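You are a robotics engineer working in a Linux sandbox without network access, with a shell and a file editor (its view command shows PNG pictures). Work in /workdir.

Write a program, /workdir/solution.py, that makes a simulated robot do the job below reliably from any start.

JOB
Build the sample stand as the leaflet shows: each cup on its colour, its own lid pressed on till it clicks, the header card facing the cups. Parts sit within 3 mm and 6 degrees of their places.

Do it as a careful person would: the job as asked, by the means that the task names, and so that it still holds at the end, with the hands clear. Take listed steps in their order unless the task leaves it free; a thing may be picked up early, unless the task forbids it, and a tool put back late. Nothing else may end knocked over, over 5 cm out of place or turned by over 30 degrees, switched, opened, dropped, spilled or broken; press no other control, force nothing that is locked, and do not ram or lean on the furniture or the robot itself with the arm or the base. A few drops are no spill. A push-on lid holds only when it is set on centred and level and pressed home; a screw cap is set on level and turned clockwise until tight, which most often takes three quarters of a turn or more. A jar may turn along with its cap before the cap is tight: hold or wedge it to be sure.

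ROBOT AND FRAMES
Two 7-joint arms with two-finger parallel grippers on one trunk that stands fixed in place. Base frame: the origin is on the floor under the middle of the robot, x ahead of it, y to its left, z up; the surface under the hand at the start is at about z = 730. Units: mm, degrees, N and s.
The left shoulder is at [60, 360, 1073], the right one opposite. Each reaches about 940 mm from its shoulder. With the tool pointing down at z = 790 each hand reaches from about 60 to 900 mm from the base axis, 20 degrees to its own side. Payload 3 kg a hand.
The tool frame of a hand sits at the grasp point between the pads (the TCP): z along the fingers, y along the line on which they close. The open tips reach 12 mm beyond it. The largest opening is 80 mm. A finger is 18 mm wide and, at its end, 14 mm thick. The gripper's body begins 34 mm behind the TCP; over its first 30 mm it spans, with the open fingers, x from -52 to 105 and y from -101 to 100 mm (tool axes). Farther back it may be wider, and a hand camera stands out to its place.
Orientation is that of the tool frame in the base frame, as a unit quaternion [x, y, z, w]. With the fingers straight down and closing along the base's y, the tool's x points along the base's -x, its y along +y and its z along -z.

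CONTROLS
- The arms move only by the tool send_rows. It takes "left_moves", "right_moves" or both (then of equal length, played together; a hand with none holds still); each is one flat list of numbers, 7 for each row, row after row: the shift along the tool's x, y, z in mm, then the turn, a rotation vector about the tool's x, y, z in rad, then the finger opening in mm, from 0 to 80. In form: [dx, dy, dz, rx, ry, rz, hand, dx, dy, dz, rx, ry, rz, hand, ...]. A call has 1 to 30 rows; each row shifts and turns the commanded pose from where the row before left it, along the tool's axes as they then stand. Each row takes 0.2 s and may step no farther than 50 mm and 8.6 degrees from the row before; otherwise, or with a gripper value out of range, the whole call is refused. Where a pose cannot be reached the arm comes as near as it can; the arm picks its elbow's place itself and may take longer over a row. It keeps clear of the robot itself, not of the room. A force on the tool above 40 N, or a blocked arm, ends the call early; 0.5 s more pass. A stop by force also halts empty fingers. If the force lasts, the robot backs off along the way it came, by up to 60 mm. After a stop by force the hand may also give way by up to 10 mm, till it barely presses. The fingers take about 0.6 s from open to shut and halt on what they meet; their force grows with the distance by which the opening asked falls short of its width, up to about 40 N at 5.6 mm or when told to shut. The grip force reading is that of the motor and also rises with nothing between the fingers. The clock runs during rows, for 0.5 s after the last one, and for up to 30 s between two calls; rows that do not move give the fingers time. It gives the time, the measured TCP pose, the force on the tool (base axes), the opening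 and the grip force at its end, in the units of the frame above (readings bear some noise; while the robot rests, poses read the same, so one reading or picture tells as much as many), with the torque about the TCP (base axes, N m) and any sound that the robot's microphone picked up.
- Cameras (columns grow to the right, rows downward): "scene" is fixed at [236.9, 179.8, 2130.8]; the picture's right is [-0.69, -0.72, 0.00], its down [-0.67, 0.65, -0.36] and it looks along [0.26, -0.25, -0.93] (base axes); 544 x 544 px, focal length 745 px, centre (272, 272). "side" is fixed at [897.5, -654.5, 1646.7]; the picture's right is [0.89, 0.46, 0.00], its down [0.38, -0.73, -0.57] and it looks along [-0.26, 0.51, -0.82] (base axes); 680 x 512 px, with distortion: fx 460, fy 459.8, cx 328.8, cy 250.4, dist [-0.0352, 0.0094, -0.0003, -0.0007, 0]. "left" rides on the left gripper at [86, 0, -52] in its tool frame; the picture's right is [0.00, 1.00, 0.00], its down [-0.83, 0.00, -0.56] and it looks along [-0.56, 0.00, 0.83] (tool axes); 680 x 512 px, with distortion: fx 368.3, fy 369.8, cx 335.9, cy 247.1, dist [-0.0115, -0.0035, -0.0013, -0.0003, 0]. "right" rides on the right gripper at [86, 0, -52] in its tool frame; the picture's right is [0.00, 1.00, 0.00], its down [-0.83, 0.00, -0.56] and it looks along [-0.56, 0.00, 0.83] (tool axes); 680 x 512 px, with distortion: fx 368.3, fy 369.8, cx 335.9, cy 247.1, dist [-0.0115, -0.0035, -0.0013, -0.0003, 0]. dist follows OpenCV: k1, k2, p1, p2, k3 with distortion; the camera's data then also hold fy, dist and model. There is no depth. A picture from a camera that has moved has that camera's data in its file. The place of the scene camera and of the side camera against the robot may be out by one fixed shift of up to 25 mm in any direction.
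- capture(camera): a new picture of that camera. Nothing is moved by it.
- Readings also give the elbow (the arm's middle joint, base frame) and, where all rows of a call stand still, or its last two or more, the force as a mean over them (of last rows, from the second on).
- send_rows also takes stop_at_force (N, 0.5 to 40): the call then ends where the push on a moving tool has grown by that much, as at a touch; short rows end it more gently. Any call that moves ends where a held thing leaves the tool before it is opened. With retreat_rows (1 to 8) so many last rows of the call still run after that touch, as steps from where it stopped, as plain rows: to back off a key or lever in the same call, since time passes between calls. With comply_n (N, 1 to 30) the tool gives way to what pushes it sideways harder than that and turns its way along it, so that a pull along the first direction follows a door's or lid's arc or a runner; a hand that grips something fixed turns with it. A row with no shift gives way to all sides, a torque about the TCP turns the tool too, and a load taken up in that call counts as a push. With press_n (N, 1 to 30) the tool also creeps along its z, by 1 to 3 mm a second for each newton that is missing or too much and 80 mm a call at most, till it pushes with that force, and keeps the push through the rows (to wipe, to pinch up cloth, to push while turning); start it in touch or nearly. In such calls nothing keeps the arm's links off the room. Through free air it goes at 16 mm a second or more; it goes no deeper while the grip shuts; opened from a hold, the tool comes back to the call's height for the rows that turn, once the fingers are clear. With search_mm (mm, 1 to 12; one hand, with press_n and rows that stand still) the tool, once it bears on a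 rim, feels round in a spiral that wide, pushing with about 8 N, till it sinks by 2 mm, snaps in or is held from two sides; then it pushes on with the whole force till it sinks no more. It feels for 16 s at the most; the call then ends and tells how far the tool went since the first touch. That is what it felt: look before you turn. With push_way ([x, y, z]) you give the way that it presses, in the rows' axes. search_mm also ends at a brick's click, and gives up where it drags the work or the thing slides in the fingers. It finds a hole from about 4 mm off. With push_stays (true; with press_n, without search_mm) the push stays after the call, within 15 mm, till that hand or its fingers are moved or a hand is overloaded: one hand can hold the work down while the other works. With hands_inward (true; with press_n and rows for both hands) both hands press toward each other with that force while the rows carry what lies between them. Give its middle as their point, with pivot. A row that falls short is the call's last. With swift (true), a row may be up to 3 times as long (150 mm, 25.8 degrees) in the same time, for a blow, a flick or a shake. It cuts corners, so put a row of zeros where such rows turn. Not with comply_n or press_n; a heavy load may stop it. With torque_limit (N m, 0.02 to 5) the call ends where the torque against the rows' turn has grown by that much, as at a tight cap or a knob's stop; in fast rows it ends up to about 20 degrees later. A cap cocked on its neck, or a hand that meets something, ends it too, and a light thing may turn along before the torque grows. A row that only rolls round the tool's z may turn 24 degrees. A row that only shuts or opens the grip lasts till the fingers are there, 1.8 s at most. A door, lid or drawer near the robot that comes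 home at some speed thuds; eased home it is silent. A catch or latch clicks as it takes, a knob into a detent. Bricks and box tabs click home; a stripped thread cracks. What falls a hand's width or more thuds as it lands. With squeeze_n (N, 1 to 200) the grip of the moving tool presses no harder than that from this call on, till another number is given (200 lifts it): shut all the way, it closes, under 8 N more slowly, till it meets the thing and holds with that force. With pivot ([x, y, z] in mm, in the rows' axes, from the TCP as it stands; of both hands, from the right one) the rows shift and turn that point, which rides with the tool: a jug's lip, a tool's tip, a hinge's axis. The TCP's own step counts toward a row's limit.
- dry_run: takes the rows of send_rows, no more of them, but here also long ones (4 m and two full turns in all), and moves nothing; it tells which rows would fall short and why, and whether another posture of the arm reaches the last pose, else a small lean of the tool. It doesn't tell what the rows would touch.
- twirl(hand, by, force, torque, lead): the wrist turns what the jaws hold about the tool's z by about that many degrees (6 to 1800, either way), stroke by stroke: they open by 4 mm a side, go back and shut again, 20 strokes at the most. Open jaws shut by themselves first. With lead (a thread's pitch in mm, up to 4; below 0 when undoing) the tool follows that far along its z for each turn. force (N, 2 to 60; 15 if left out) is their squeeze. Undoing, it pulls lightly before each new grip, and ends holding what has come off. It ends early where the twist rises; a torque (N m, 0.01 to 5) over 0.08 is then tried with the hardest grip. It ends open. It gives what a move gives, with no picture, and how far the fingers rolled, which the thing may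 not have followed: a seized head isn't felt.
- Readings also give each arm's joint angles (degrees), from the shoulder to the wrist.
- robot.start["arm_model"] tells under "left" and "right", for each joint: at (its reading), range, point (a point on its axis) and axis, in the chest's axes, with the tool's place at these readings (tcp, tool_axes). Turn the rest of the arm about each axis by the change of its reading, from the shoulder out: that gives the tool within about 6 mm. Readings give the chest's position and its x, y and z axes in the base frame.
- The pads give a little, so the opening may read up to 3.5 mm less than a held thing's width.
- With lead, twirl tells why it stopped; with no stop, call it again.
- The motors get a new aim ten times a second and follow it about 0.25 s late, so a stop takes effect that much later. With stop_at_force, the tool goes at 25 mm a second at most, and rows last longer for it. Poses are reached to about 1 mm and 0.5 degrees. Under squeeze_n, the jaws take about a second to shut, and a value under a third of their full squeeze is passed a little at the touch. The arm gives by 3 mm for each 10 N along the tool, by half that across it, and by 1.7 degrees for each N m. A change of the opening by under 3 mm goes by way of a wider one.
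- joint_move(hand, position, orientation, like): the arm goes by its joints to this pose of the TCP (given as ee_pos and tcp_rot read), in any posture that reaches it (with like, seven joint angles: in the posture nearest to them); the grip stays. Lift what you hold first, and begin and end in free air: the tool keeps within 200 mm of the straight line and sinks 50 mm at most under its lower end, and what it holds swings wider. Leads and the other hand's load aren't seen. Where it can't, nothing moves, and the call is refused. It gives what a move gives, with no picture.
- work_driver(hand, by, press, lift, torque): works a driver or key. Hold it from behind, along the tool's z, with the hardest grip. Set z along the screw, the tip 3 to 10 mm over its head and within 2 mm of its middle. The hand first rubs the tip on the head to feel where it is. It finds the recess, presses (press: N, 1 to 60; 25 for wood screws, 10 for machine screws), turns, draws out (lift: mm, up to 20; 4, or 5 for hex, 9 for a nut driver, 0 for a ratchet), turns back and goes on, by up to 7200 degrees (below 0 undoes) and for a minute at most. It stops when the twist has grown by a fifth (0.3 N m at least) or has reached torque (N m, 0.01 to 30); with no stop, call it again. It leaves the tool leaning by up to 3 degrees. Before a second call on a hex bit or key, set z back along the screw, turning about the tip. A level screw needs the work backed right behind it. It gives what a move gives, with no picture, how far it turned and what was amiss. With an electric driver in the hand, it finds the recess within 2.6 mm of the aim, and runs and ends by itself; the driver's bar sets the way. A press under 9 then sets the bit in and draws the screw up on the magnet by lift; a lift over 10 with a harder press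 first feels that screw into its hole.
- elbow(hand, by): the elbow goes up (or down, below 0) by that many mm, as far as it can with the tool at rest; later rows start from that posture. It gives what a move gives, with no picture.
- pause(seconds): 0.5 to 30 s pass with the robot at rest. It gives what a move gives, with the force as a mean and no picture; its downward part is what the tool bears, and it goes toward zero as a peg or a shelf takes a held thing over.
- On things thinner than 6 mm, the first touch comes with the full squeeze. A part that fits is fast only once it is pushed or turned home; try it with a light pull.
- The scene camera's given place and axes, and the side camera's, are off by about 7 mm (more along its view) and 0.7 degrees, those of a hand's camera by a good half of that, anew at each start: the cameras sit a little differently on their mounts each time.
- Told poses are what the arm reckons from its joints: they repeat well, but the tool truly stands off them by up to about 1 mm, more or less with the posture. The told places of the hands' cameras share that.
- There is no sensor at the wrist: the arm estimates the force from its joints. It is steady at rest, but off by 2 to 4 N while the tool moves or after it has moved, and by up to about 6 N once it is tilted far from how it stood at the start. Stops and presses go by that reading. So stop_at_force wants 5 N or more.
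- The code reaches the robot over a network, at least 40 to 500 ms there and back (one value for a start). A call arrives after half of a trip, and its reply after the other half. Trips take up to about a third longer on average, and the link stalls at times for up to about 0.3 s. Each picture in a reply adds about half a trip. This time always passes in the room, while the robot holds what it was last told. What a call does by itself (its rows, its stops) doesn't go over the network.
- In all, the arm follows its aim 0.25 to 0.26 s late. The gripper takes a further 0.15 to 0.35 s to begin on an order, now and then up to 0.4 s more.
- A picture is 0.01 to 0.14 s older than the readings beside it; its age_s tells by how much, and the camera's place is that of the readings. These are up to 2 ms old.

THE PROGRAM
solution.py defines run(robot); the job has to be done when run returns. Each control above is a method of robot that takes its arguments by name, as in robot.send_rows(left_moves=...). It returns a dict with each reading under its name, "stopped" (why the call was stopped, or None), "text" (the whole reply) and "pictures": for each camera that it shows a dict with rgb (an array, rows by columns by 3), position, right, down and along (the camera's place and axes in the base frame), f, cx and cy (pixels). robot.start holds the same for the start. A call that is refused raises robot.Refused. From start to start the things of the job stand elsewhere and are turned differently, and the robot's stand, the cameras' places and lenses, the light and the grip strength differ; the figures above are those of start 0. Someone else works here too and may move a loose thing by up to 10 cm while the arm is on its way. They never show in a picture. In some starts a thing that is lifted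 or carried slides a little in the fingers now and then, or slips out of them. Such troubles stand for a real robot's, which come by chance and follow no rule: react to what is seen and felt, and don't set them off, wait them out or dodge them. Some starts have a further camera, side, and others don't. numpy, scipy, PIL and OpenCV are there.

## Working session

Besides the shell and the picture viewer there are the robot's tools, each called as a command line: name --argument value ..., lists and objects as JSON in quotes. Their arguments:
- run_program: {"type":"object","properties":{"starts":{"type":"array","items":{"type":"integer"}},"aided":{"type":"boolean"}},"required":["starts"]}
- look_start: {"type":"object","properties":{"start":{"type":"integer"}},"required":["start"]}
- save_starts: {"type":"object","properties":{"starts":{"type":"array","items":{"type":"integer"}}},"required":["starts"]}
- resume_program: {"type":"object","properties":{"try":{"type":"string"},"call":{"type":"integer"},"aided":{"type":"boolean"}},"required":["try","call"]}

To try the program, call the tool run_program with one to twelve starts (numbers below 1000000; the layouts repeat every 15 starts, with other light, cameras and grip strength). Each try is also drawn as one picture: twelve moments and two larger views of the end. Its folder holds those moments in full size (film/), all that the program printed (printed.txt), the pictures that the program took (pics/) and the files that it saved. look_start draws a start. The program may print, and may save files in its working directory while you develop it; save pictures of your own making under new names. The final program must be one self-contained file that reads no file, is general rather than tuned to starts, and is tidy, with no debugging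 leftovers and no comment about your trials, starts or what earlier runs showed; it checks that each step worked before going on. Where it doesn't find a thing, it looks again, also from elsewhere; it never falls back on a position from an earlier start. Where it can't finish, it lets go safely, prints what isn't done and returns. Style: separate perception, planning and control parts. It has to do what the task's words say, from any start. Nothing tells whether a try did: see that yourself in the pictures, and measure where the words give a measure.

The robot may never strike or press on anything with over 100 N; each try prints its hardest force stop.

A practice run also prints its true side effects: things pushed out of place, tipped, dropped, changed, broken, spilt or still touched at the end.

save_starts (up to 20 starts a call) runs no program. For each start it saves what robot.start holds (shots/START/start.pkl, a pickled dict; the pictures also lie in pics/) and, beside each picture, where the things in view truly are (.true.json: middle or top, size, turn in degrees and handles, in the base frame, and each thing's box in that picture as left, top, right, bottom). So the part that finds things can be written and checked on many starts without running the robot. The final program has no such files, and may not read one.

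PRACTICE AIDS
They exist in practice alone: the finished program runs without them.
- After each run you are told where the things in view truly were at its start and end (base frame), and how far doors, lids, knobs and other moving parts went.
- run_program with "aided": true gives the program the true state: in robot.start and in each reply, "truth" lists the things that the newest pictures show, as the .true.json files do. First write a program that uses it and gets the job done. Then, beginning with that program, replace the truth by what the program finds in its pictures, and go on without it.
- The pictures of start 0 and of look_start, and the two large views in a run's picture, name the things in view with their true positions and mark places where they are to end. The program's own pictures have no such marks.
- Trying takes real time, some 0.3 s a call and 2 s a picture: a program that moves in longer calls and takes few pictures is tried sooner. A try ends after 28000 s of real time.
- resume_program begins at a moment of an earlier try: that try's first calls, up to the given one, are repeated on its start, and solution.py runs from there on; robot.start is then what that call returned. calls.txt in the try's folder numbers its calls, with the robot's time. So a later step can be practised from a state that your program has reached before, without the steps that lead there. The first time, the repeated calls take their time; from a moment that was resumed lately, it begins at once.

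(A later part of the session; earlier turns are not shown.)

```bash
cd /workdir; cat -n src/e_plan.py | sed -n 1,300p
```

```text
     1	
     2	
     3	# ======================================================================================
     4	# Planning: grips, reach, clearance and routes
     5	# ======================================================================================
     6	
     7	SIDES = {'left': 1, 'right': -1}
     8	DOWN = turn('y', 180)
     9	ARM_LENGTH, WRIST_BEHIND, WRIST_OFFSET = 719.0, 207.0, 88.0
    10	ROLL_MIDDLE, ROLL_RANGE = -45.0, 166.0
    11	FINGER_TIP, FINGER_HALF, FULL_SQUEEZE = 12.0, 9.0, 200
    12	PEG_RUN_UP = PEG_HALF + 26
    13	CLEARANCES = {'upright': 25, 'shelf': 15, 'peg': 15, 'cup': 20, 'lid': 15, 'card': 35}
    14	ARM_CLEARANCE = 50.0
    15	
    16	
    17	def shoulder(side):
    18	    return np.array([60.0, 360.0 * SIDES[side], 1073.0])
    19	
    20	
    21	def wrist(side, tool):
    22	    """Where the wrist joint is for one or many poses of the tool, and the way from the tool's axis to it."""
    23	    axis = tool[..., :3, 2]
    24	    behind = tool[..., :3, 3] - WRIST_BEHIND * axis
    25	    way = shoulder(side) - behind
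    26	    way -= (way * axis).sum(-1, keepdims=True) * axis
    27	    way /= np.linalg.norm(way, axis=-1, keepdims=True)
    28	    return behind + WRIST_OFFSET * way, way
    29	
    30	
    31	def reach_margin(side, tool):
    32	    return ARM_LENGTH - np.linalg.norm(wrist(side, tool)[0] - shoulder(side), axis=-1)
    33	
    34	
    35	def roll(side, tool):
    36	    """The last joint's turn from the middle of its range, counted about the vertical."""
    37	    way = wrist(side, tool)[1]
    38	    x, y = ((way * tool[..., :3, axis]).sum(-1) for axis in (0, 1))
    39	    return wrap(np.degrees(np.arctan2(y, x)) - SIDES[side] * ROLL_MIDDLE)
    40	
    41	
    42	def arm_points(side, tool):
    43	    """Points on the wrist and the near end of the forearm."""
    44	    joint = wrist(side, tool)[0]
    45	    forearm = (shoulder(side) + [0, 0, 150] - joint) / 730
    46	    return np.vstack([joint + 62 * BALL + length * forearm for length in (0, 60, 120)])
    47	
    48	
    49	def heading(side, tool, near):
    50	    """The tool's yaw, unwrapped the way the wrist has to turn if its roll is near a given one."""
    51	    x, y, _ = tool[:3, 3] - shoulder(side)
    52	    return np.degrees(np.arctan2(y, x)) + near + wrap(roll(side, tool) - near)
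    53	
    54	
    55	def lean_and_yaw(tool):
    56	    """The smallest turn (a rotation vector) from straight down to the tool's axis, and the yaw that remains."""
    57	    axis = np.cross(tool[:3, 2], [0, 0, 1])
    58	    lean = axis / max(np.linalg.norm(axis), 1e-9) * (180 - tilt_of(tool))
    59	    return lean, yaw_of(twist([0, 0, 0, *-lean]) @ tool @ DOWN)
    60	
    61	
    62	class Course:
    63	    """The way between two poses of a tool, with the wrist turning the way in which it is free. Its steps
    64	    are place, lean and yaw; with steady, the lean is that of the load, which then does not tip on the way."""
    65	
    66	    def __init__(self, side, start, goal, start_roll=None, steady=False):
    67	        start_roll = roll(side, start) if start_roll is None else start_roll
    68	        winding = heading(side, goal, roll(side, goal)) - heading(side, start, start_roll)
    69	        self.side, self.ends = side, np.array([start, goal])
    70	        self.slant = twist([0, 0, 0, *lean_and_yaw(goal)[0] @ goal[:3, :3] * steady])
    71	        (first_lean, first_yaw), (last_lean, last_yaw) = map(lean_and_yaw, self.ends @ inverse(self.slant))
    72	        self.first = np.array([*start[:3, 3], *first_lean, first_yaw])
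    73	        self.last = np.array([*goal[:3, 3], *last_lean, first_yaw + winding + wrap(last_yaw - first_yaw - winding)])
    74	
    75	    def pose(self, step):
    76	        return twist(step[:6]) @ turn('z', step[6]) @ DOWN @ self.slant
    77	
    78	    def strain(self, tools):
    79	        """How much nearer than the ends these poses come to the limits of the arm."""
    80	        reach, spin = min(20, *reach_margin(self.side, self.ends)), max(135, *np.abs(roll(self.side, self.ends)))
    81	        return np.maximum(reach - reach_margin(self.side, tools), 0) + np.maximum(np.abs(roll(self.side, tools)) - spin, 0)
    82	
    83	
    84	def route(side, start, goal, height, start_roll=None):
    85	    """Poses up to a height, straight across and down."""
    86	    course = Course(side, at_least(start, height), at_least(goal, height), start_roll)
    87	    count = int(np.linalg.norm((course.last - course.first) * [1, 1, 1, 3, 3, 3, 3]) / 120) + 2
    88	    return [course.pose(step) for step in np.linspace(course.first, course.last, count)] + [goal]
    89	
    90	
    91	def cheapest_path(tolls, start, goal):
    92	    """The cells of a grid along which the sum of the tolls is least."""
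    93	    index = np.arange(tolls.size).reshape(tolls.shape)
    94	    ring_of = np.pad(index, 1, constant_values=-1)
    95	    links = []
    96	    for step in itertools.product((0, 1), (-1, 0, 1), (-1, 0, 1)):
    97	        beside = np.roll(ring_of, np.negative(step), (0, 1, 2))[1:-1, 1:-1, 1:-1]
    98	        links.append((index[beside >= 0], beside[beside >= 0], np.full(np.sum(beside >= 0), np.linalg.norm(step))))
    99	    here, there, lengths = map(np.concatenate, zip(*links))
   100	    graph = sparse.csr_matrix((lengths * (tolls.flat[here] + tolls.flat[there]), (here, there)), (tolls.size,) * 2)
   101	    before = sparse.csgraph.dijkstra(graph, indices=index[start], return_predecessors=True)[1]
   102	    path = [index[goal]]
   103	    while before[path[-1]] >= 0:
   104	        path.append(before[path[-1]])
   105	    return np.transpose(np.unravel_index(path[::-1], tolls.shape))
   106	
   107	
   108	class Relief:
   109	    """The height of what stands on each small square of the table, a little widened."""
   110	
   111	    STEP = 16.0
   112	
   113	    def __init__(self, things, surroundings):
   114	        self.origin = surroundings.origin
   115	        self.heights = ndimage.grey_dilation(surroundings.relief(known(things)), size=5).astype(np.float32)
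   116	
   117	    def lowest(self, side, tool, places, points, clearances):
   118	        """For each place, the least height of a tool so turned at which its points have their clearances,
   119	        and the arm its own."""
   120	        arm = arm_points(side, tool)[::3] - tool[:3, 3]
   121	        offsets, stride = np.r_[points @ tool[:3, :3].T, arm], [self.heights.shape[1], 1]
   122	        clearances = np.r_[clearances, np.full(len(arm), ARM_CLEARANCE)]
   123	        cells, steps = ((xy / RELIEF_CELL).round().astype(int) @ stride for xy in (places - self.origin[:2], offsets[:, :2]))
   124	        needed = self.heights.take(cells[:, None] + steps, mode='clip') + np.float32(clearances - offsets[:, 2])
   125	        return self.origin[2] + needed.max(1)
   126	
   127	    def low_route(self, course, points, clearances):
   128	        """Poses between the ends of a course, low over bare table where there is a way, else over the things."""
   129	        xs, ys = np.arange(336, 930, self.STEP), np.arange(-544, 550, self.STEP)
   130	        places = lattice(xs, ys, [0])[:, :2]
   131	        steps = np.linspace(course.first, course.last, int(np.linalg.norm((course.last - course.first)[3:]) / 15) + 2)
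   132	        tolls = np.zeros((len(steps), len(xs), len(ys)))
   133	        for step, layer in zip(steps, tolls):
   134	            tools = np.tile(course.pose(step), (len(places), 1, 1))
   135	            tools[:, :2, 3], tools[:, 2, 3] = places, self.lowest(course.side, tools[0], places, points, clearances)
   136	            layer.flat = 1 + (tools[:, 2, 3] - tools[:, 2, 3].min()) / 6 + 2 * course.strain(tools)
   137	        start, goal = ((index % len(steps), np.abs(xs - steps[index, 0]).argmin(), np.abs(ys - steps[index, 1]).argmin())
   138	                       for index in (0, -1))
   139	        cells = cheapest_path(tolls + ndimage.gaussian_filter(tolls, (0, 1, 1)), start, goal)
   140	        path = steps[cells[:, 0]]
   141	        path[1:-1, :2] = places[0] + self.STEP * cells[1:-1, 1:]
   142	        path[1:-1] = (path[:-2] + path[1:-1] + path[2:]) / 3
   143	        poses = [course.pose(step) for step in path]
   144	        needed = np.array([self.lowest(course.side, pose, pose[None, :2, 3], points, clearances)[0] for pose in poses])
   145	        apart = np.abs(np.subtract.outer(*[np.arange(len(poses))] * 2))
   146	        heights = (needed - 1.5 * self.STEP * np.maximum(apart - 1, 0)).max(1)
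   147	        return [shift(z=height - pose[2, 3]) @ pose for pose, height in zip(poses, heights)]
   148	
   149	
   150	def sledge_path(start, goal):
   151	    """Poses by which the card drags its holder along: it can only turn it, and push it at right angles."""
   152	    x, y, _ = (goal - start)[:3, 3]
   153	    length, first = np.hypot(x, y), yaw_of(start)
   154	    square = first + wrap(np.degrees(np.arctan2(y, x)) + 90 - first, 180)
   155	    last = square + wrap(yaw_of(goal) - square)
   156	    keys = np.array([[0, first], [0, square], [1, square], [1, last]])
   157	    path = []
   158	    for before, after in zip(keys, keys[1:]):
   159	        count = int(np.max(np.abs(after - before) * [length / 15, 1 / 8])) + 1
   160	        for share, yaw in np.linspace(before, after, count + 1)[1:]:
   161	            path.append(flat(*(start[:3, 3] + share * np.array([x, y, 0])), yaw))
   162	    return path
   163	
   164	
   165	def surface(xs, ys, zs, step):
   166	    """Points on the surface of a box."""
   167	    points = lattice(*(np.linspace(lo, hi, int(np.ceil(abs(hi - lo) / step)) + 1) for lo, hi in (xs, ys, zs)))
   168	    return points[((points == points.min(0)) | (points == points.max(0))).any(1)]
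   169	
   170	
   171	HAND_BOXES = (((span(24), span(101), (-46, -34)), 12), ((span(31), span(101), (-100, -56)), 15),
   172	              (((-52, -25), span(17), (-80, -40)), 14), (((68, 105), span(14), (-75, -35)), 14),
   173	              ((span(50), span(101), (-145, -115)), 30))
   174	HAND_POINTS = np.vstack([*(surface(*box, step) for box, step in HAND_BOXES), lattice((42, 55), [0], (-58, -72)),
   175	                         *(ring(52, z, 16) for z in range(-250, -99, 25))])
   176	SLEDGE_POINTS = np.vstack([surface(span(80), span(2.5), (0, 30), 10), surface(span(40), span(25), (-2, 15), 10)])
   177	BALL = np.vstack([ring(np.cos(a), np.sin(a), 12) for a in np.radians([-75, -45, -15, 15])])
   178	
   179	
   180	def finger_points(opening):
   181	    tip = surface(span(FINGER_HALF), (0, 14), (-5, FINGER_TIP), 4.7)
   182	    shank = np.vstack([surface(span(10), (y - 10, y), (z, z), 5) for y, z in ((17, -10), (20, -15), (23.5, -20), (27, -26))])
   183	    finger = np.r_[tip, shank] + [0, opening / 2, 0]
   184	    return np.r_[finger, finger * [1, -1, 1]]
   185	
   186	
   187	@dataclass
   188	class Grip:
   189	    """The tool's pose in a part's frame, the part's width there, and the squeeze. A rough grip serves only to bring
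   190	    the part nearer. With a run-up, the part goes into its place along its y from so far away. The fingers stop at
   191	    the closed opening, and the part sinks between them by the sag as it is lifted. It may come to sit off by the
   192	    drift along the tool's x."""
   193	    tool: np.ndarray
   194	    width: float
   195	    squeeze: float
   196	    cost: float = 0.0
   197	    rough: bool = False
   198	    run_up: float = 0.0
   199	    closed: float = 0.0
   200	    sag: float = 0.0
   201	    drift: int = 0
   202	
   203	
   204	def both_ways(*values):
   205	    return [0] + [sign * value for value in values for sign in (1, -1)]
   206	
   207	
   208	def tip_depth(lean):
   209	    """How far the fingertips reach below the tool's centre when it leans about the closing axis."""
   210	    return FINGER_TIP * np.cos(np.radians(lean)) + FINGER_HALF * abs(np.sin(np.radians(lean)))
   211	
   212	
   213	def from_above(x, y, floor, yaw, lean=0.0):
   214	    """A tool pose over a point with the fingertips down to a floor."""
   215	    return flat(x, y, floor + tip_depth(lean), yaw) @ DOWN @ turn('y', lean)
   216	
   217	
   218	def upright_grips(_):
   219	    found = []
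   220	    for yaw, height, width, cost in ((90, 43, 17.6, 0), (0, 44, 21.7, 1.5)):
   221	        found += [Grip(flat(0, 0, height, yaw) @ DOWN @ turn('y', lean), width, 30, cost + abs(lean) / 6)
   222	                  for lean in both_ways(10, 20)]
   223	        found += [Grip(flat(0, 0, 38, yaw) @ DOWN @ turn('y', lean) @ shift(z=-11), width, 30, cost + abs(lean) / 6, True)
   224	                  for lean in both_ways(30, 38, 45, 52, 70, 90)]
   225	    return found
   226	
   227	
   228	def shelf_grips(_):
   229	    return [Grip(from_above(x, 0, 2.1, yaw + half), width, FULL_SQUEEZE, cost)
   230	            for x, yaw, width, cost in ((-4, 0, 57.8, 0), (21.7, 90, 25.5, 6)) for half in (0, 180)]
   231	
   232	
   233	def peg_grips(_):
   234	    found = [Grip(from_above(0, -23, 2.1, -90), PEG_SIDE, 20, run_up=PEG_RUN_UP, drift=8)]
   235	    for lean in both_ways(10, 20, 28, 34, 39, 44):
   236	        found += [Grip(from_above(0, y, 2.1, 90, lean), PEG_SIDE, 20, abs(lean) / 8 + abs(y) / 15, True, drift=14)
   237	                  for y in both_ways(12, 23)]
   238	        found.append(Grip(from_above(0, 0, 2.1, 0, lean), 2 * PEG_HALF, 20, abs(lean) / 8 + 3, True))
   239	    return found
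   240	
   241	
   242	def cup_grips(cup):
   243	    """A cup's wall bears no squeeze, so the fingers stop just short of it, and the cup hangs in them.
   244	    Fingers that lean can only pinch its rim, very lightly."""
   245	    height, width = CUP_HEIGHT[cup.colour], 2 * CUP_RADIUS[cup.colour]
   246	    pinches = [Grip(flat(0, 0, height - 4 + min(abs(lean) / 8, 5)) @ DOWN @ turn('y', lean), width, 1,
   247	                    2 + abs(lean) / 5, True) for lean in both_ways(9, 18, 28, 38, 47, 55, 68, 83, 98)]
   248	    return [Grip(flat(0, 0, height - 14) @ DOWN, width, FULL_SQUEEZE, closed=width - 3.6, sag=4.5), *pinches]
   249	
   250	
   251	def lid_grips(lid):
   252	    return [Grip(from_above(0, 0, floor, 0, lean), 2 * LID_RADIUS[lid.colour], 20, cost + abs(lean) / 5, bool(lean or cost))
   253	            for floor, cost in ((1.7, 0), (2.8, 5)) for lean in both_ways(8, 15, 24, 33, 42)]
   254	
   255	
   256	def card_grips(card):
   257	    found = [Grip(flat(x, 0, CARD_HEIGHT - depth, yaw) @ DOWN @ turn('y', lean), 5.0, 30,
   258	                  cost + abs(x) / 30 + abs(lean) / 8)
   259	             for depth, cost in ((21, 0), (10, 4)) for x in both_ways(44, 65)
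   260	             for yaw in (0, 180) for lean in both_ways(15, 30)]
   261	    return [grip for grip in found if fits_hand(card, grip.tool)]
   262	
   263	
   264	def second_card_grip(first):
   265	    """A grip with the hand the same way round as in the first, and the card's end well in view of its camera."""
   266	    yaw = 0 if first.tool[0, 0] < 0 else 180
   267	    return Grip(turn('z', yaw) @ shift(-30, 0, CARD_HEIGHT - 21) @ DOWN, first.width, first.squeeze, drift=16)
   268	
   269	
   270	def grips(thing):
   271	    """The ways to hold a part, the easiest first, leaving out those that its symmetries give."""
   272	    ways = {'upright': upright_grips, 'shelf': shelf_grips, 'peg': peg_grips, 'cup': cup_grips, 'lid': lid_grips,
   273	            'card': card_grips}
   274	    return sorted(ways[thing.kind](thing), key=lambda grip: grip.cost)
   275	
   276	
   277	def fits_hand(thing, tool):
   278	    """Whether the hand's body keeps off the part that it holds."""
   279	    points = apply(inverse(tool), thing.shape.points)
   280	    return all(Convex.box(*box).distance(points).min() > 4 for box, _ in HAND_BOXES)
   281	
   282	
   283	def symmetries(thing):
   284	    return [turn('z', yaw) for yaw in range(0, 360, thing.shape.period or 15)]
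   285	
   286	
   287	@dataclass
   288	class Pick:
   289	    """How a hand takes a part: it comes down to a pose, and shuts there or at a second one."""
   290	    side: str
   291	    grip: Grip
   292	    tool: np.ndarray
   293	    opening: float
   294	    cost: float
   295	    second: np.ndarray = None
   296	
   297	
   298	@dataclass
   299	class Plan:
   300	    """A pick, the poses through which the part then goes, and the parts that have to make way first."""
```

```bash
cd /workdir; cat -n src/e_plan.py | sed -n 300,550p
```

```text
   300	    """A pick, the poses through which the part then goes, and the parts that have to make way first."""
   301	    thing: Thing
   302	    pick: Pick
   303	    path: list
   304	    cost: float
   305	    obstacles: list = ()
   306	
   307	    @property
   308	    def target(self):
   309	        return self.path[-1]
   310	
   311	
   312	class Planner:
   313	    """Chooses arm, grip and wrist turn so that a part can be taken and set down without touching anything."""
   314	
   315	    def __init__(self, things, surroundings, level, failures):
   316	        self.things, self.surroundings, self.level, self.failures = things, surroundings, level, failures
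   317	
   318	    def room(self, points, ignore=()):
   319	        """How far the points are from the parts and the surroundings."""
   320	        least = self.surroundings.distance(points).min()
   321	        for thing in self.things:
   322	            if thing.pose is not None and thing not in ignore:
   323	                near = points[np.linalg.norm(points - thing.middle, axis=1) < thing.radius + 25]
   324	                if len(near):
   325	                    least = min(least, thing.shape.distance(apply(inverse(thing.pose), near)).min())
   326	        return min(least, 25.0)
   327	
   328	    def clearance(self, side, tool, opening, thing, ignore=()):
   329	        """The least room round the hand while it comes straight down to a pose at which it holds the thing."""
   330	        rise = lattice([0], [0], (0, 14, 28, 45, 70))[:, None]
   331	        body = np.vstack([apply(tool, HAND_POINTS), arm_points(side, tool)])
   332	        fingers = apply(tool, finger_points(opening))
   333	        return min(self.room((fingers + rise).reshape(-1, 3), [thing, *ignore]),
   334	                   self.room((body + rise[::2]).reshape(-1, 3), [thing, *ignore]) - 4, body[:, 2].min() - self.level - 4)
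   335	
   336	    def cost(self, side, tool, opening, thing, ignore=()):
   337	        """How awkward a pose is; infinite where it can't be taken. With the tool leaning far, the elbow's
   338	        swing widens the wrist's range."""
   339	        margin, spare = reach_margin(side, tool), ROLL_RANGE - abs(roll(side, tool))
   340	        if margin < (0 if spare > -6 else 10) or (spare < 10 and tilt_of(tool) > 155):
   341	            return np.inf
   342	        room = self.clearance(side, tool, opening, thing, ignore)
   343	        if room < 1.0:
   344	            return np.inf
   345	        return (max(0, 35 - margin) ** 2 / 300 + max(0, 42 - spare) ** 2 / 250 + max(0, 16 - room) ** 2 / 30
   346	                + max(0, -SIDES[side] * tool[1, 3]) / 200)
   347	
   348	    def upright_enough(self, tool):
   349	        """Whether the fingers stand side by side, and above the table."""
   350	        return abs(tool[2, 1]) < 0.17 and tool[2, 3] - tip_depth(180 - tilt_of(tool)) > self.level
   351	
   352	    def placing_cost(self, side, pose, grip, thing, ignore):
   353	        if not self.upright_enough(pose @ grip.tool) and tilt_of(pose) > 20:
   354	            return np.inf
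   355	        return max(self.cost(side, pose @ shift(y=-back) @ grip.tool, grip.width + 8, thing, ignore)
   356	                   for back in {0, grip.run_up / 2, grip.run_up})
   357	
   358	    def picks(self, thing, side, grip, ignore=()):
   359	        """The ways to take the part with this grip. Fingers that come askew turn a peg or an upright
   360	        straight as they shut."""
   361	        skews = [0]
   362	        if thing.kind in ('peg', 'upright') and grip.width < 20:
   363	            skews = both_ways(9, 16) if grip.run_up else both_ways(9, 18, 27, 36)
   364	        elif thing.kind == 'peg':
   365	            skews = both_ways(5, 10)
   366	        found = []
   367	        for symmetry in [] if grip.sag and tilt_of(thing.pose) > 8 else symmetries(thing):
   368	            tool, ways = thing.pose @ symmetry @ grip.tool, []
   369	            if not self.upright_enough(tool) or self.room(apply(tool, finger_points(grip.width)), [thing, *ignore]) < 0:
   370	                continue
   371	            for skew, (play, extra) in itertools.product(skews, ((14, 0), (6, 2))):
   372	                cost = grip.cost + abs(skew) / 6 + extra
   373	                if cost < min((way.cost for way in ways), default=np.inf):
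   374	                    angle, centre = np.radians(abs(skew)), shift(*tool[:3, 3])
   375	                    opening = min(80, grip.width / np.cos(angle) + 2 * FINGER_HALF * np.tan(angle) + play)
   376	                    askew = centre @ turn('z', skew) @ inverse(centre) @ tool
   377	                    ways.append(Pick(side, grip, askew, opening, cost + self.cost(side, askew, opening, thing, ignore)))
   378	            if thing.kind == 'card':
   379	                ways += self.tipping_picks(thing, side, grip)
   380	            for way in ways:
   381	                way.cost += 6 * sum(max(gap(way.tool, tool)) < 8 for tool in self.failures)
   382	            found.append(min(ways, key=lambda way: way.cost))
   383	        return [way for way in found if np.isfinite(way.cost)]
   384	
   385	    def tipping_picks(self, card, side, grip):
   386	        """A hand that leans outward reaches farther; it then tips card and holder toward itself."""
   387	        toward = np.sign(apply(inverse(card.pose), shoulder(side))[1])
   388	        edge, top = shift(0, toward * HOLDER_HALF, -CARD_SEAT), shift(*grip.tool[:3, 3])
   389	        found = []
   390	        for angle in range(3, 22, 3):
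   391	            tool = card.pose @ top @ turn('x', -toward * 1.5 * angle) @ inverse(top) @ grip.tool
   392	            second = card.pose @ edge @ turn('x', -toward * angle) @ inverse(edge) @ grip.tool
   393	            opening = 17 + 0.6 * angle
   394	            cost = max(self.cost(side, pose, opening, card) for pose in (tool, second))
   395	            found.append(Pick(side, grip, tool, opening, grip.cost + 1 + angle / 3 + cost, second))
   396	        return found
   397	
   398	    def plans(self, thing, targets, ignore=(), rough=False):
   399	        """The plans that bring a part to one of the (pose, cost) targets, the cheapest first."""
   400	        found = []
   401	        for grip in grips(thing):
   402	            if (grip.rough and not rough) or grip.cost > min((plan.cost for plan in found), default=np.inf) + 1:
   403	                continue
   404	            for side in SIDES:
   405	                picks = self.picks(thing, side, grip)
   406	                places = self.placings(side, grip, thing, targets, ignore) if picks else []
   407	                pairs = [Plan(thing, pick, [pose], pick.cost + cost
   408	                              + abs(roll(side, pick.tool) - roll(side, pose @ grip.tool)) / 300)
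   409	                         for pick in picks for cost, pose in places]
   410	                found += sorted(pairs, key=lambda plan: plan.cost)[:3]
   411	        return sorted(found, key=lambda plan: plan.cost)
   412	
   413	    def viewpoints(self, point, sides):
   414	        """Hands and their poses from which the cameras see a point from four sides, near by."""
   415	        views = []
   416	        for side, yaw in itertools.product(sides, range(0, 360, 15)):
   417	            tool = flat(*point[:2], self.level + 165, yaw) @ shift(-25) @ DOWN
   418	            if np.isfinite(cost := self.cost(side, tool, 80, None)):
   419	                views.append((cost, yaw, side, tool))
   420	        chosen = []
   421	        for view in sorted(views, key=lambda view: view[0]):
   422	            if all(abs(wrap(view[1] - other[1])) > 70 for other in chosen):
   423	                chosen.append(view)
   424	        return sorted(((side, tool) for _, _, side, tool in chosen), key=lambda view: (view[0], roll(*view)))
   425	
   426	    def placings(self, side, grip, thing, targets, ignore=()):
   427	        """The (cost, pose) pairs of those (pose, cost) targets at which a hand can let go of a part."""
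   428	        places = [(extra + self.placing_cost(side, pose, grip, thing, ignore), pose) for pose, extra in targets]
   429	        return sorted((place for place in places if np.isfinite(place[0])), key=lambda place: place[0])
   430	
   431	    def carrying_route(self, side, start, start_roll, goal, thing, held):
   432	        """Poses by which a hand brings its load to a goal, keeping it low, so that it can't fall far."""
   433	        corners = thing.shape.corners()
   434	        load = apply(held, surface(*zip(corners.min(0), corners.max(0)), 12) if thing.shape.period else corners)
   435	        points = np.vstack([load, finger_points(30), HAND_POINTS])
   436	        clearances = np.where(np.arange(len(points)) < len(load), CLEARANCES[thing.kind], 12.0)
   437	        return Relief(self.things, self.surroundings).low_route(Course(side, start, goal, start_roll, True), points, clearances)
   438	
   439	    def free_spots(self, thing):
   440	        """Places on the table with room round the part that both arms reach, the roomiest first."""
   441	        spots = lattice(range(380, 740, 24), range(-288, 289, 24), [self.level + 8])
   442	        room = self.surroundings.distance(spots)
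   443	        for other in self.things:
   444	            if other is not thing and other.pose is not None:
   445	                height = other.middle[2] - self.level
   446	                room = np.minimum(room, other.shape.distance(apply(inverse(other.pose), spots + [0, 0, height - 8])) - height / 2)
   447	        margins = np.array([min(reach_margin(side, shift(*spot) @ DOWN) for side in SIDES) for spot in spots])
   448	        merit = np.minimum(room, thing.radius + 55) + np.minimum(margins, 40)
   449	        order = [i for i in np.argsort(-merit) if room[i] > thing.radius + 8 and margins[i] > 5]
   450	        kept = []
   451	        for spot in spots[order]:
   452	            if all(np.linalg.norm(spot - other) > 60 for other in kept):
   453	                kept.append(spot)
   454	        return [shift(x, y, self.level) for x, y, _ in kept]
   455	
   456	    def standing_spot(self, side, ways, card, near):
   457	        """A pose near another at which the card can stand on the bare table in each of some grips, if there is any."""
   458	        spots = [flat(*near[:2, 3] + step[:2], self.level, yaw_of(near) + step[2])
   459	                 for step in lattice(*[range(-240, 241, 40)] * 2, (0, 45, -45, 90, -90))]
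   460	        for spot in sorted(spots, key=lambda spot: sum(gap(spot, near))):
   461	            if self.room(apply(spot, SLEDGE_POINTS + 8 * UP)) > 20:
   462	                if all(self.placing_cost(side, spot, grip, card, ()) < 1 for grip in ways):
   463	                    return spot
   464	        return None
   465	
   466	    def best_picks(self, thing, ignore=()):
   467	        """The few easiest ways to take a part at all."""
   468	        found = []
   469	        for grip in grips(thing):
   470	            if grip.cost < min((pick.cost for pick in found), default=np.inf) + 1:
   471	                found += [pick for side in SIDES for pick in self.picks(thing, side, grip, ignore)]
   472	        return sorted(found, key=lambda pick: pick.cost)[:4]
   473	
   474	    def stopovers(self, thing, stance, yaws, onward):
   475	        """Plans that set the part down on a free spot, in a stance and so turned that there are onward plans."""
   476	        here = thing.pose
   477	        for spot in self.free_spots(thing)[:6] if self.best_picks(thing) else ():
   478	            stops = []
   479	            for yaw in yaws:
   480	                thing.pose = spot @ turn('z', yaw) @ stance
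   481	                if plans := onward(spot):
   482	                    stops += [(thing.pose @ symmetry, plans[0].cost) for symmetry in symmetries(thing)]
   483	            thing.pose = here
   484	            if stops and (found := self.plans(thing, stops, rough=True)):
   485	                return found
   486	        return []
   487	
   488	    def relays(self, thing, targets, ignore=()):
   489	        """Plans that stand the part where a second plan can take it to its target."""
   490	        return self.stopovers(thing, np.eye(4), range(0, thing.shape.period or 1, 45),
   491	                              lambda _: self.plans(thing, targets, ignore))
   492	
   493	    def turnings(self, thing):
   494	        """Plans that lay a fallen part down again, so turned that a hand can stand it up."""
   495	        if tilt_of(thing.pose) < 60:
   496	            return []
   497	        stance = shift(*-thing.middle[:2], -apply(thing.pose, thing.shape.corners())[:, 2].min()) @ thing.pose
   498	        return self.stopovers(thing, stance, range(0, 360, 45), lambda spot: self.plans(
   499	            thing, [(spot @ symmetry, 0) for symmetry in symmetries(thing)], rough=True))
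   500	
   501	    def asides(self, thing, path):
   502	        """Plans that set a part down away from a path."""
   503	        spots = [spot for spot in self.free_spots(thing) if min(gap(spot, pose)[0] for pose in path) > 130]
   504	        return self.plans(thing, [(spot @ symmetry, 0) for spot in spots[:3] for symmetry in symmetries(thing)], rough=True)
   505	
   506	    def unblockings(self, thing, targets, ignore, loose):
   507	        """Plans that set aside a loose part which keeps the hands from this one or from its targets."""
   508	        places = [thing.pose, *(pose for pose, _ in targets[:4])]
   509	        for other in sorted(loose, key=lambda other: min(gap(other.pose, pose)[0] for pose in places))[:4]:
   510	            here, other.pose = other.pose, None
   511	            helps = self.plans(thing, targets, ignore) or self.relays(thing, targets, ignore)
   512	            other.pose = here
   513	            if helps and (found := self.asides(other, places)):
   514	                return found
   515	        return []
   516	
   517	    def drags(self, card, holder, goals):
   518	        """Plans that drag the card in its holder to one of the (pose, cost) goals."""
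   519	        lids = [t for t in self.things if t.kind == 'lid' and t.pose is not None and t.seat is None]
   520	        least = min(8, self.room(apply(card.pose, SLEDGE_POINTS), [card, holder, *lids]) - 1)
   521	        courses = []
   522	        for goal, cost in goals:
   523	            path = sledge_path(card.pose, goal)
   524	            swept = np.vstack([apply(pose, SLEDGE_POINTS) for pose in path])
   525	            if self.room(swept, [card, holder, *lids]) > least:
   526	                obstacles = [lid for lid in lids if lid.shape.distance(apply(inverse(lid.pose), swept)).min() < 10]
   527	                courses.append((cost + len(path) / 6 + 3 * len(obstacles), path, obstacles))
   528	        picks = [pick for grip in grips(card) if grip.cost < 3 for side in SIDES
   529	                 for pick in self.picks(card, side, grip) if pick.second is None]
   530	        found = []
   531	        for cost, path, obstacles in sorted(courses, key=lambda course: course[0]):
   532	            for pick in picks:
   533	                worst = max(self.cost(pick.side, pose @ pick.grip.tool, pick.opening, card) for pose in path[::-3])
   534	                if np.isfinite(worst):
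   535	                    found.append(Plan(card, pick, path, cost + pick.cost + worst, obstacles))
   536	            if len(found) > 8:
   537	                break
   538	        return sorted(found, key=lambda plan: plan.cost)
   539	
   540	    def clearings(self, thing, card, holder):
   541	        """Plans that drag the card out of the way to a part."""
   542	        picks = self.best_picks(thing, [card, holder])
   543	        here, goals = card.pose, []
   544	        for distance, bearing, yaw in itertools.product(range(50, 251, 40), range(0, 360, 30), range(-90, 91, 30)):
   545	            goal = here @ turn('z', bearing) @ shift(distance) @ turn('z', yaw - bearing)
   546	            if picks and goal[0, 3] < here[0, 3] + 20:
   547	                card.pose = goal
   548	                goals.append((goal, min(self.cost(p.side, p.tool, p.opening, thing, [holder]) for p in picks)))
   549	        card.pose = here
   550	        return self.drags(card, holder, [(goal, cost) for goal, cost in goals if np.isfinite(cost)])
```

```bash
cd /workdir; cat -n src/g_job.py | sed -n 1,270p
```

```text
     1	
     2	
     3	# ======================================================================================
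     4	# The job: keeping track of the parts, and taking and setting them down
     5	# ======================================================================================
     6	
     7	TABLE, TRAVEL_HEIGHT, SWING_HEIGHT = 730.0, 215.0, 250.0
     8	PARKING = (400, 520, 1020, 0)
     9	SURVEY = ((400, 400, 1000, 0), (400, 110, 1000, 0), (650, 110, 1000, 0), (650, 400, 1000, 0),
    10	          (810, 430, 1040, -90), (560, 300, 960, -90), (660, 170, 980, -165))
    11	SECOND_LOOK = ((420, 300, 960, -165), (560, 420, 960, -165), (720, 300, 1000, 0), (520, 250, 960, 45),
    12	               (720, 150, 1000, -90))
    13	PROBES = 0.7 * np.array([(0, 0, 0), (0, 0, 0), (0, 1, 1), (0, -1, -1), (1, 0, 0), (-1, 0, 0)])
    14	
    15	
    16	def mirrored(side, x, y, z, yaw):
    17	    """A pose of the left hand, pointing down, or its mirror image for the right one."""
    18	    return flat(x, SIDES[side] * y, z, SIDES[side] * yaw) @ DOWN
    19	
    20	
    21	def misfit(thing, pose, goal):
    22	    """How far any point of a part is from where it would be at the goal."""
    23	    yaw = yaw_of(inverse(goal) @ pose)
    24	    goal = goal @ turn('z', yaw - wrap(yaw, thing.shape.period) if thing.shape.period else yaw)
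    25	    corners = thing.shape.corners()
    26	    return np.linalg.norm(apply(pose, corners) - apply(goal, corners), axis=1).max()
    27	
    28	
    29	@dataclass
    30	class Hold:
    31	    """A part between an arm's fingers, the grip as it is by now, and the spot from which the part came."""
    32	    arm: Arm
    33	    thing: Thing
    34	    grip: Grip
    35	    origin: np.ndarray
    36	
    37	    @property
    38	    def held(self):
    39	        """The part's pose in the tool frame."""
    40	        return inverse(self.grip.tool)
    41	
    42	    @property
    43	    def pose(self):
    44	        return self.arm.pose @ self.held
    45	
    46	    @property
    47	    def filled(self):
    48	        """Whether the fingers stand as far apart as the part asks."""
    49	        return 0.75 * self.grip.width - 1.5 < self.arm.width < self.grip.width + 2
    50	
    51	    def fit(self, picture, others=()):
    52	        spread = HANGING if self.grip.sag else PINCHED
    53	        return fit_in_hand(self.thing.shape, self.held, picture, others, spread, self.grip.drift)
    54	
    55	    def tool_for(self, pose):
    56	        return pose @ self.grip.tool
    57	
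    58	    def lag(self, goal, way):
    59	        """How far the part still is from a pose, along a direction."""
    60	        return (goal - self.pose)[:3, 3] @ way
    61	
    62	
    63	class Workbench:
    64	    """What is where, and the looking and moving that all steps share."""
    65	
    66	    def __init__(self, robot):
    67	        self.link = Link(robot)
    68	        self.arms = {side: Arm(self.link, side) for side in SIDES}
    69	        self.base, self.shelf = Thing('base', base_shape()), Thing('shelf', shelf_shape())
    70	        self.card, self.holder = Thing('card', card_shape()), Thing('holder', holder_shape())
    71	        self.uprights = [Thing('upright', upright_shape()) for _ in range(2)]
    72	        self.pegs = [Thing('peg', peg_shape()) for _ in range(2)]
    73	        self.cups = [Thing('cup', cup_shape(colour), colour) for colour in COLOURS]
    74	        self.lids = [Thing('lid', lid_shape(colour), colour) for colour in COLOURS]
    75	        self.parts = [self.base, self.shelf, self.card, *self.cups, *self.uprights, *self.lids, *self.pegs]
    76	        self.things = [*self.parts, self.holder]
    77	        self.level, self.planner, self.hold = TABLE, None, None
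    78	        self.card_home, self.dragged = None, False
    79	        self.failed_picks, self.focus = [], None
    80	
    81	    def free_arms(self):
    82	        return [arm for arm in self.arms.values() if self.hold is None or arm is not self.hold.arm]
    83	
    84	    def loose(self):
    85	        """The parts that are neither mounted nor held."""
    86	        held = self.hold and self.hold.thing
    87	        return [thing for thing in self.parts if thing.seat is None and thing not in (self.base, held)]
    88	
    89	    def stand(self):
    90	        """The base with all that is mounted on it."""
    91	        members = [(self.base.shape, np.eye(4))] + [(t.shape, t.seat) for t in self.parts if t.seat is not None]
    92	        return Thing('stand', Group(members), pose=self.base.pose)
    93	
    94	    def move_stand(self, pose):
    95	        self.base.pose = pose
    96	        for thing in self.parts:
    97	            if thing.seat is not None:
    98	                thing.pose = pose @ thing.seat
    99	
   100	    def stand_card(self, pose):
   101	        """Notes where the card stands in its holder, and the holder's first place."""
   102	        self.card.pose, self.holder.pose = pose, flat(*pose[:2, 3], self.level, yaw_of(pose))
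   103	        if self.card_home is None:
   104	            self.card_home = pose
   105	
   106	    # ---- seeing ----
   107	
   108	    def tour(self, views):
   109	        """Pictures of the table from the free hands."""
   110	        pictures = []
   111	        for arm in self.free_arms():
   112	            own, arm.opening = [], 80.0
   113	            for view in views:
   114	                self.travel(arm, mirrored(arm.side, *view))
   115	                own.append(arm.look())
   116	            if arm.camera.table_tint is None:
   117	                calibrate_on_fingers(arm.camera, own[:3])
   118	                learn_table_tint(arm.camera, own, self.level)
   119	            pictures += own
   120	        return pictures
   121	
   122	    def look_round(self, point):
   123	        """Close pictures of a place from several sides."""
   124	        pictures = []
   125	        for side, tool in self.planner.viewpoints(point, [arm.side for arm in self.free_arms()]):
   126	            self.arms[side].opening = 80.0
   127	            self.travel(self.arms[side], tool)
   128	            pictures.append(self.arms[side].look())
   129	        return pictures
   130	
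   131	    def survey(self):
   132	        """Finds the stand and all loose parts anew, and maps what else stands about."""
   133	        close = [] if self.focus is None else self.look_round(self.focus)
   134	        hints = {thing: thing.pose for thing in self.loose()}
   135	        for thing in hints:
   136	            thing.pose = None
   137	        pictures = list(close)
   138	        for views in (SURVEY, SECOND_LOOK):
   139	            pictures += self.tour(views)
   140	            self.find_stand(pictures)
   141	            for thing, hint in hints.items():
   142	                if thing.pose is None and not self.find_at_seat(thing, close):
   143	                    self.locate(thing, pictures, hint)
   144	            if complete := all(thing.pose is not None for thing in [self.base, *hints]):
   145	                break
   146	        if self.base.pose is None:
   147	            raise Trouble('the base is not to be seen')
   148	        for thing in self.parts:
   149	            if thing.seat is not None and not self.see(thing, pictures, SEATED).good(0.45):
   150	                self.locate(thing, pictures)
   151	        if self.planner is None:
   152	            self.level += adjust(pictures, [thing for thing in self.things if thing.pose is not None])
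   153	        if self.planner is None or (complete and self.hold is None):
   154	            surroundings = Surroundings(pictures, self.things, self.level)
   155	            self.planner = Planner(self.things, surroundings, self.level, self.failed_picks)
   156	
   157	    def find_stand(self, pictures):
   158	        stand = self.stand()
   159	        backing, stand.pose = find(stand, pictures, [], self.level, stand.pose)
   160	        if backing > 0.3:
   161	            if self.planner is None:
   162	                self.level += adjust(pictures, [stand], (10, 8, 6, 4, 3, 2))
   163	            self.move_stand(stand.pose)
   164	
   165	    def locate(self, thing, pictures, hint=None):
   166	        """Finds a part standing on the table or, failing that, wherever it has fallen."""
   167	        others = known(self.parts if thing is self.card else self.things, thing)
   168	        backing, pose = find(thing, pictures, others, self.level, hint)
   169	        if backing < 1.0 and self.planner is not None and thing.shape.coats:
   170	            rating, fallen = Search(thing, pictures, others, self.planner.surroundings).find()
   171	            if rating > 0.42:
   172	                backing, pose = 1.0, at_rest(thing.shape, fallen, self.level)
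   173	        if backing < (0.3 if thing.seat is None else 1.0):
   174	            return
   175	        if thing.tried_seat is not None and misfit(thing, pose, self.base.pose @ thing.tried_seat) < 4:
   176	            thing.pose = pose
   177	            if thing.seat is not None or (thing.kind != 'lid' and self.note_seated(thing, pictures)):
   178	                return
   179	        thing.pose, thing.seat, thing.tried_seat, thing.way_out = pose, None, None, None
   180	        if thing is self.card:
   181	            self.stand_card(pose)
   182	
   183	    def find_at_seat(self, thing, pictures):
   184	        """Whether a part is at the seat to which it was brought, be it only half way in."""
   185	        if thing.tried_seat is not None and thing.way_out is not None and pictures:
   186	            goal = self.base.pose @ thing.tried_seat
   187	            fit = fit_on_way(thing, goal, thing.way_out, pictures, known(self.things, thing))
   188	            if fit.good():
   189	                thing.pose = fit.pose
   190	                if thing.kind != 'lid':
   191	                    self.note_seated(thing, pictures)
   192	        return thing.pose is not None
   193	
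   194	    def note_seated(self, thing, pictures):
   195	        """Whether pictures show a part in the seat to which it was brought. If so, it counts as mounted."""
   196	        goal = self.base.pose @ thing.tried_seat
   197	        fit = self.see(thing, pictures, SEATED, goal)
   198	        if not fit.good(0.45) or misfit(thing, fit.pose, goal) > 3:
   199	            return False
   200	        thing.pose = shift(*(apply(fit.pose, thing.centre) - apply(goal, thing.centre))[:2]) @ goal
   201	        thing.pose = self.see(thing, pictures, PLAY).pose
   202	        thing.seat = inverse(self.base.pose) @ thing.pose
   203	        return True
   204	
   205	    def in_hand(self, picture):
   206	        return [] if self.hold is None else [(self.hold.thing.shape, picture.hand @ self.hold.held)]
   207	
   208	    def see(self, thing, pictures, spread, *further):
   209	        """Fits a part that is not in the hand to pictures, starting from its last pose or from further ones."""
   210	        others = known(self.things, thing) + self.in_hand(pictures[0])
   211	        return max((confirm(thing, pose, pictures, others, spread) for pose in (thing.pose, *further)),
   212	                   key=lambda fit: fit.agreement)
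   213	
   214	    def see_stand(self, picture):
   215	        fit = follow(self.stand(), picture, known([*self.loose(), self.holder]) + self.in_hand(picture))
   216	        if not fit.good(0.4):
   217	            raise Trouble('the stand is not where it was')
   218	        self.move_stand(fit.pose)
   219	
   220	    def see_hold(self):
   221	        """Measures how the part sits in the fingers. Where it is hidden or that need not be known,
   222	        their opening is proof enough, if they shut on it."""
   223	        hold, picture = self.hold, self.hold.arm.look()
   224	        fit = hold.fit(picture, blockers(picture, hold.thing.shape, hold.pose, self.things))
   225	        felt = not hold.grip.closed and (fit.points < 25 or hold.grip.rough)
   226	        if not hold.filled or not (fit.good(0.5) or felt):
   227	            raise Trouble(f'the {hold.thing} is not in the fingers as it was taken')
   228	        if fit.good(0.5):
   229	            change = fit.pose @ hold.grip.tool
   230	            if hold.thing is self.card and max(gap(change, np.eye(4))) > 5:
   231	                raise Trouble('the card has slid in the fingers')
   232	            hold.grip = replace(hold.grip, tool=inverse(fit.pose))
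   233	            if tilt_of(change) > 14 and not hold.grip.rough:
   234	                raise Trouble(f'the {hold.thing} has swung in the fingers')
   235	        return picture
   236	
   237	    # ---- moving ----
   238	
   239	    def make_way(self, arm):
   240	        for other in self.arms.values():
   241	            if other is not arm:
   242	                self.park(other)
   243	
   244	    def choose(self, plans):
   245	        """The cheapest plan that the robot's own reckoning agrees with."""
   246	        height = self.level + TRAVEL_HEIGHT
   247	        for plan in plans[:6]:
   248	            arm, tool = self.arms[plan.pick.side], plan.pick.tool
   249	            self.make_way(arm)
   250	            onward = route(arm.side, tool, plan.target @ plan.pick.grip.tool, height)
   251	            if arm.reaches(arm.route(tool, height) + onward):
   252	                return plan
   253	        return plans[0]
   254	
   255	    def go(self, arm, path, step=45.0):
   256	        """Follows a path. If the joints would come to their ends on it, the arm swings over, high above all things."""
   257	        if not arm.reaches(path):
   258	            start, end = (at_least(pose, self.level + SWING_HEIGHT) for pose in (arm.pose, path[-1]))
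   259	            arm.slide((start - arm.pose)[:3, 3], step=step)
   260	            if arm.swing(end):
   261	                path = path[-1:]
   262	        arm.move(*path, step=step)
   263	
   264	    def travel(self, arm, goal, above=0.0):
   265	        """Takes an empty hand over all things to a pose or to so far above it."""
   266	        self.make_way(arm)
   267	        if arm.twisted:
   268	            self.park(arm)
   269	            arm.swing(arm.pose)
   270	        end = raised(goal, above)
```

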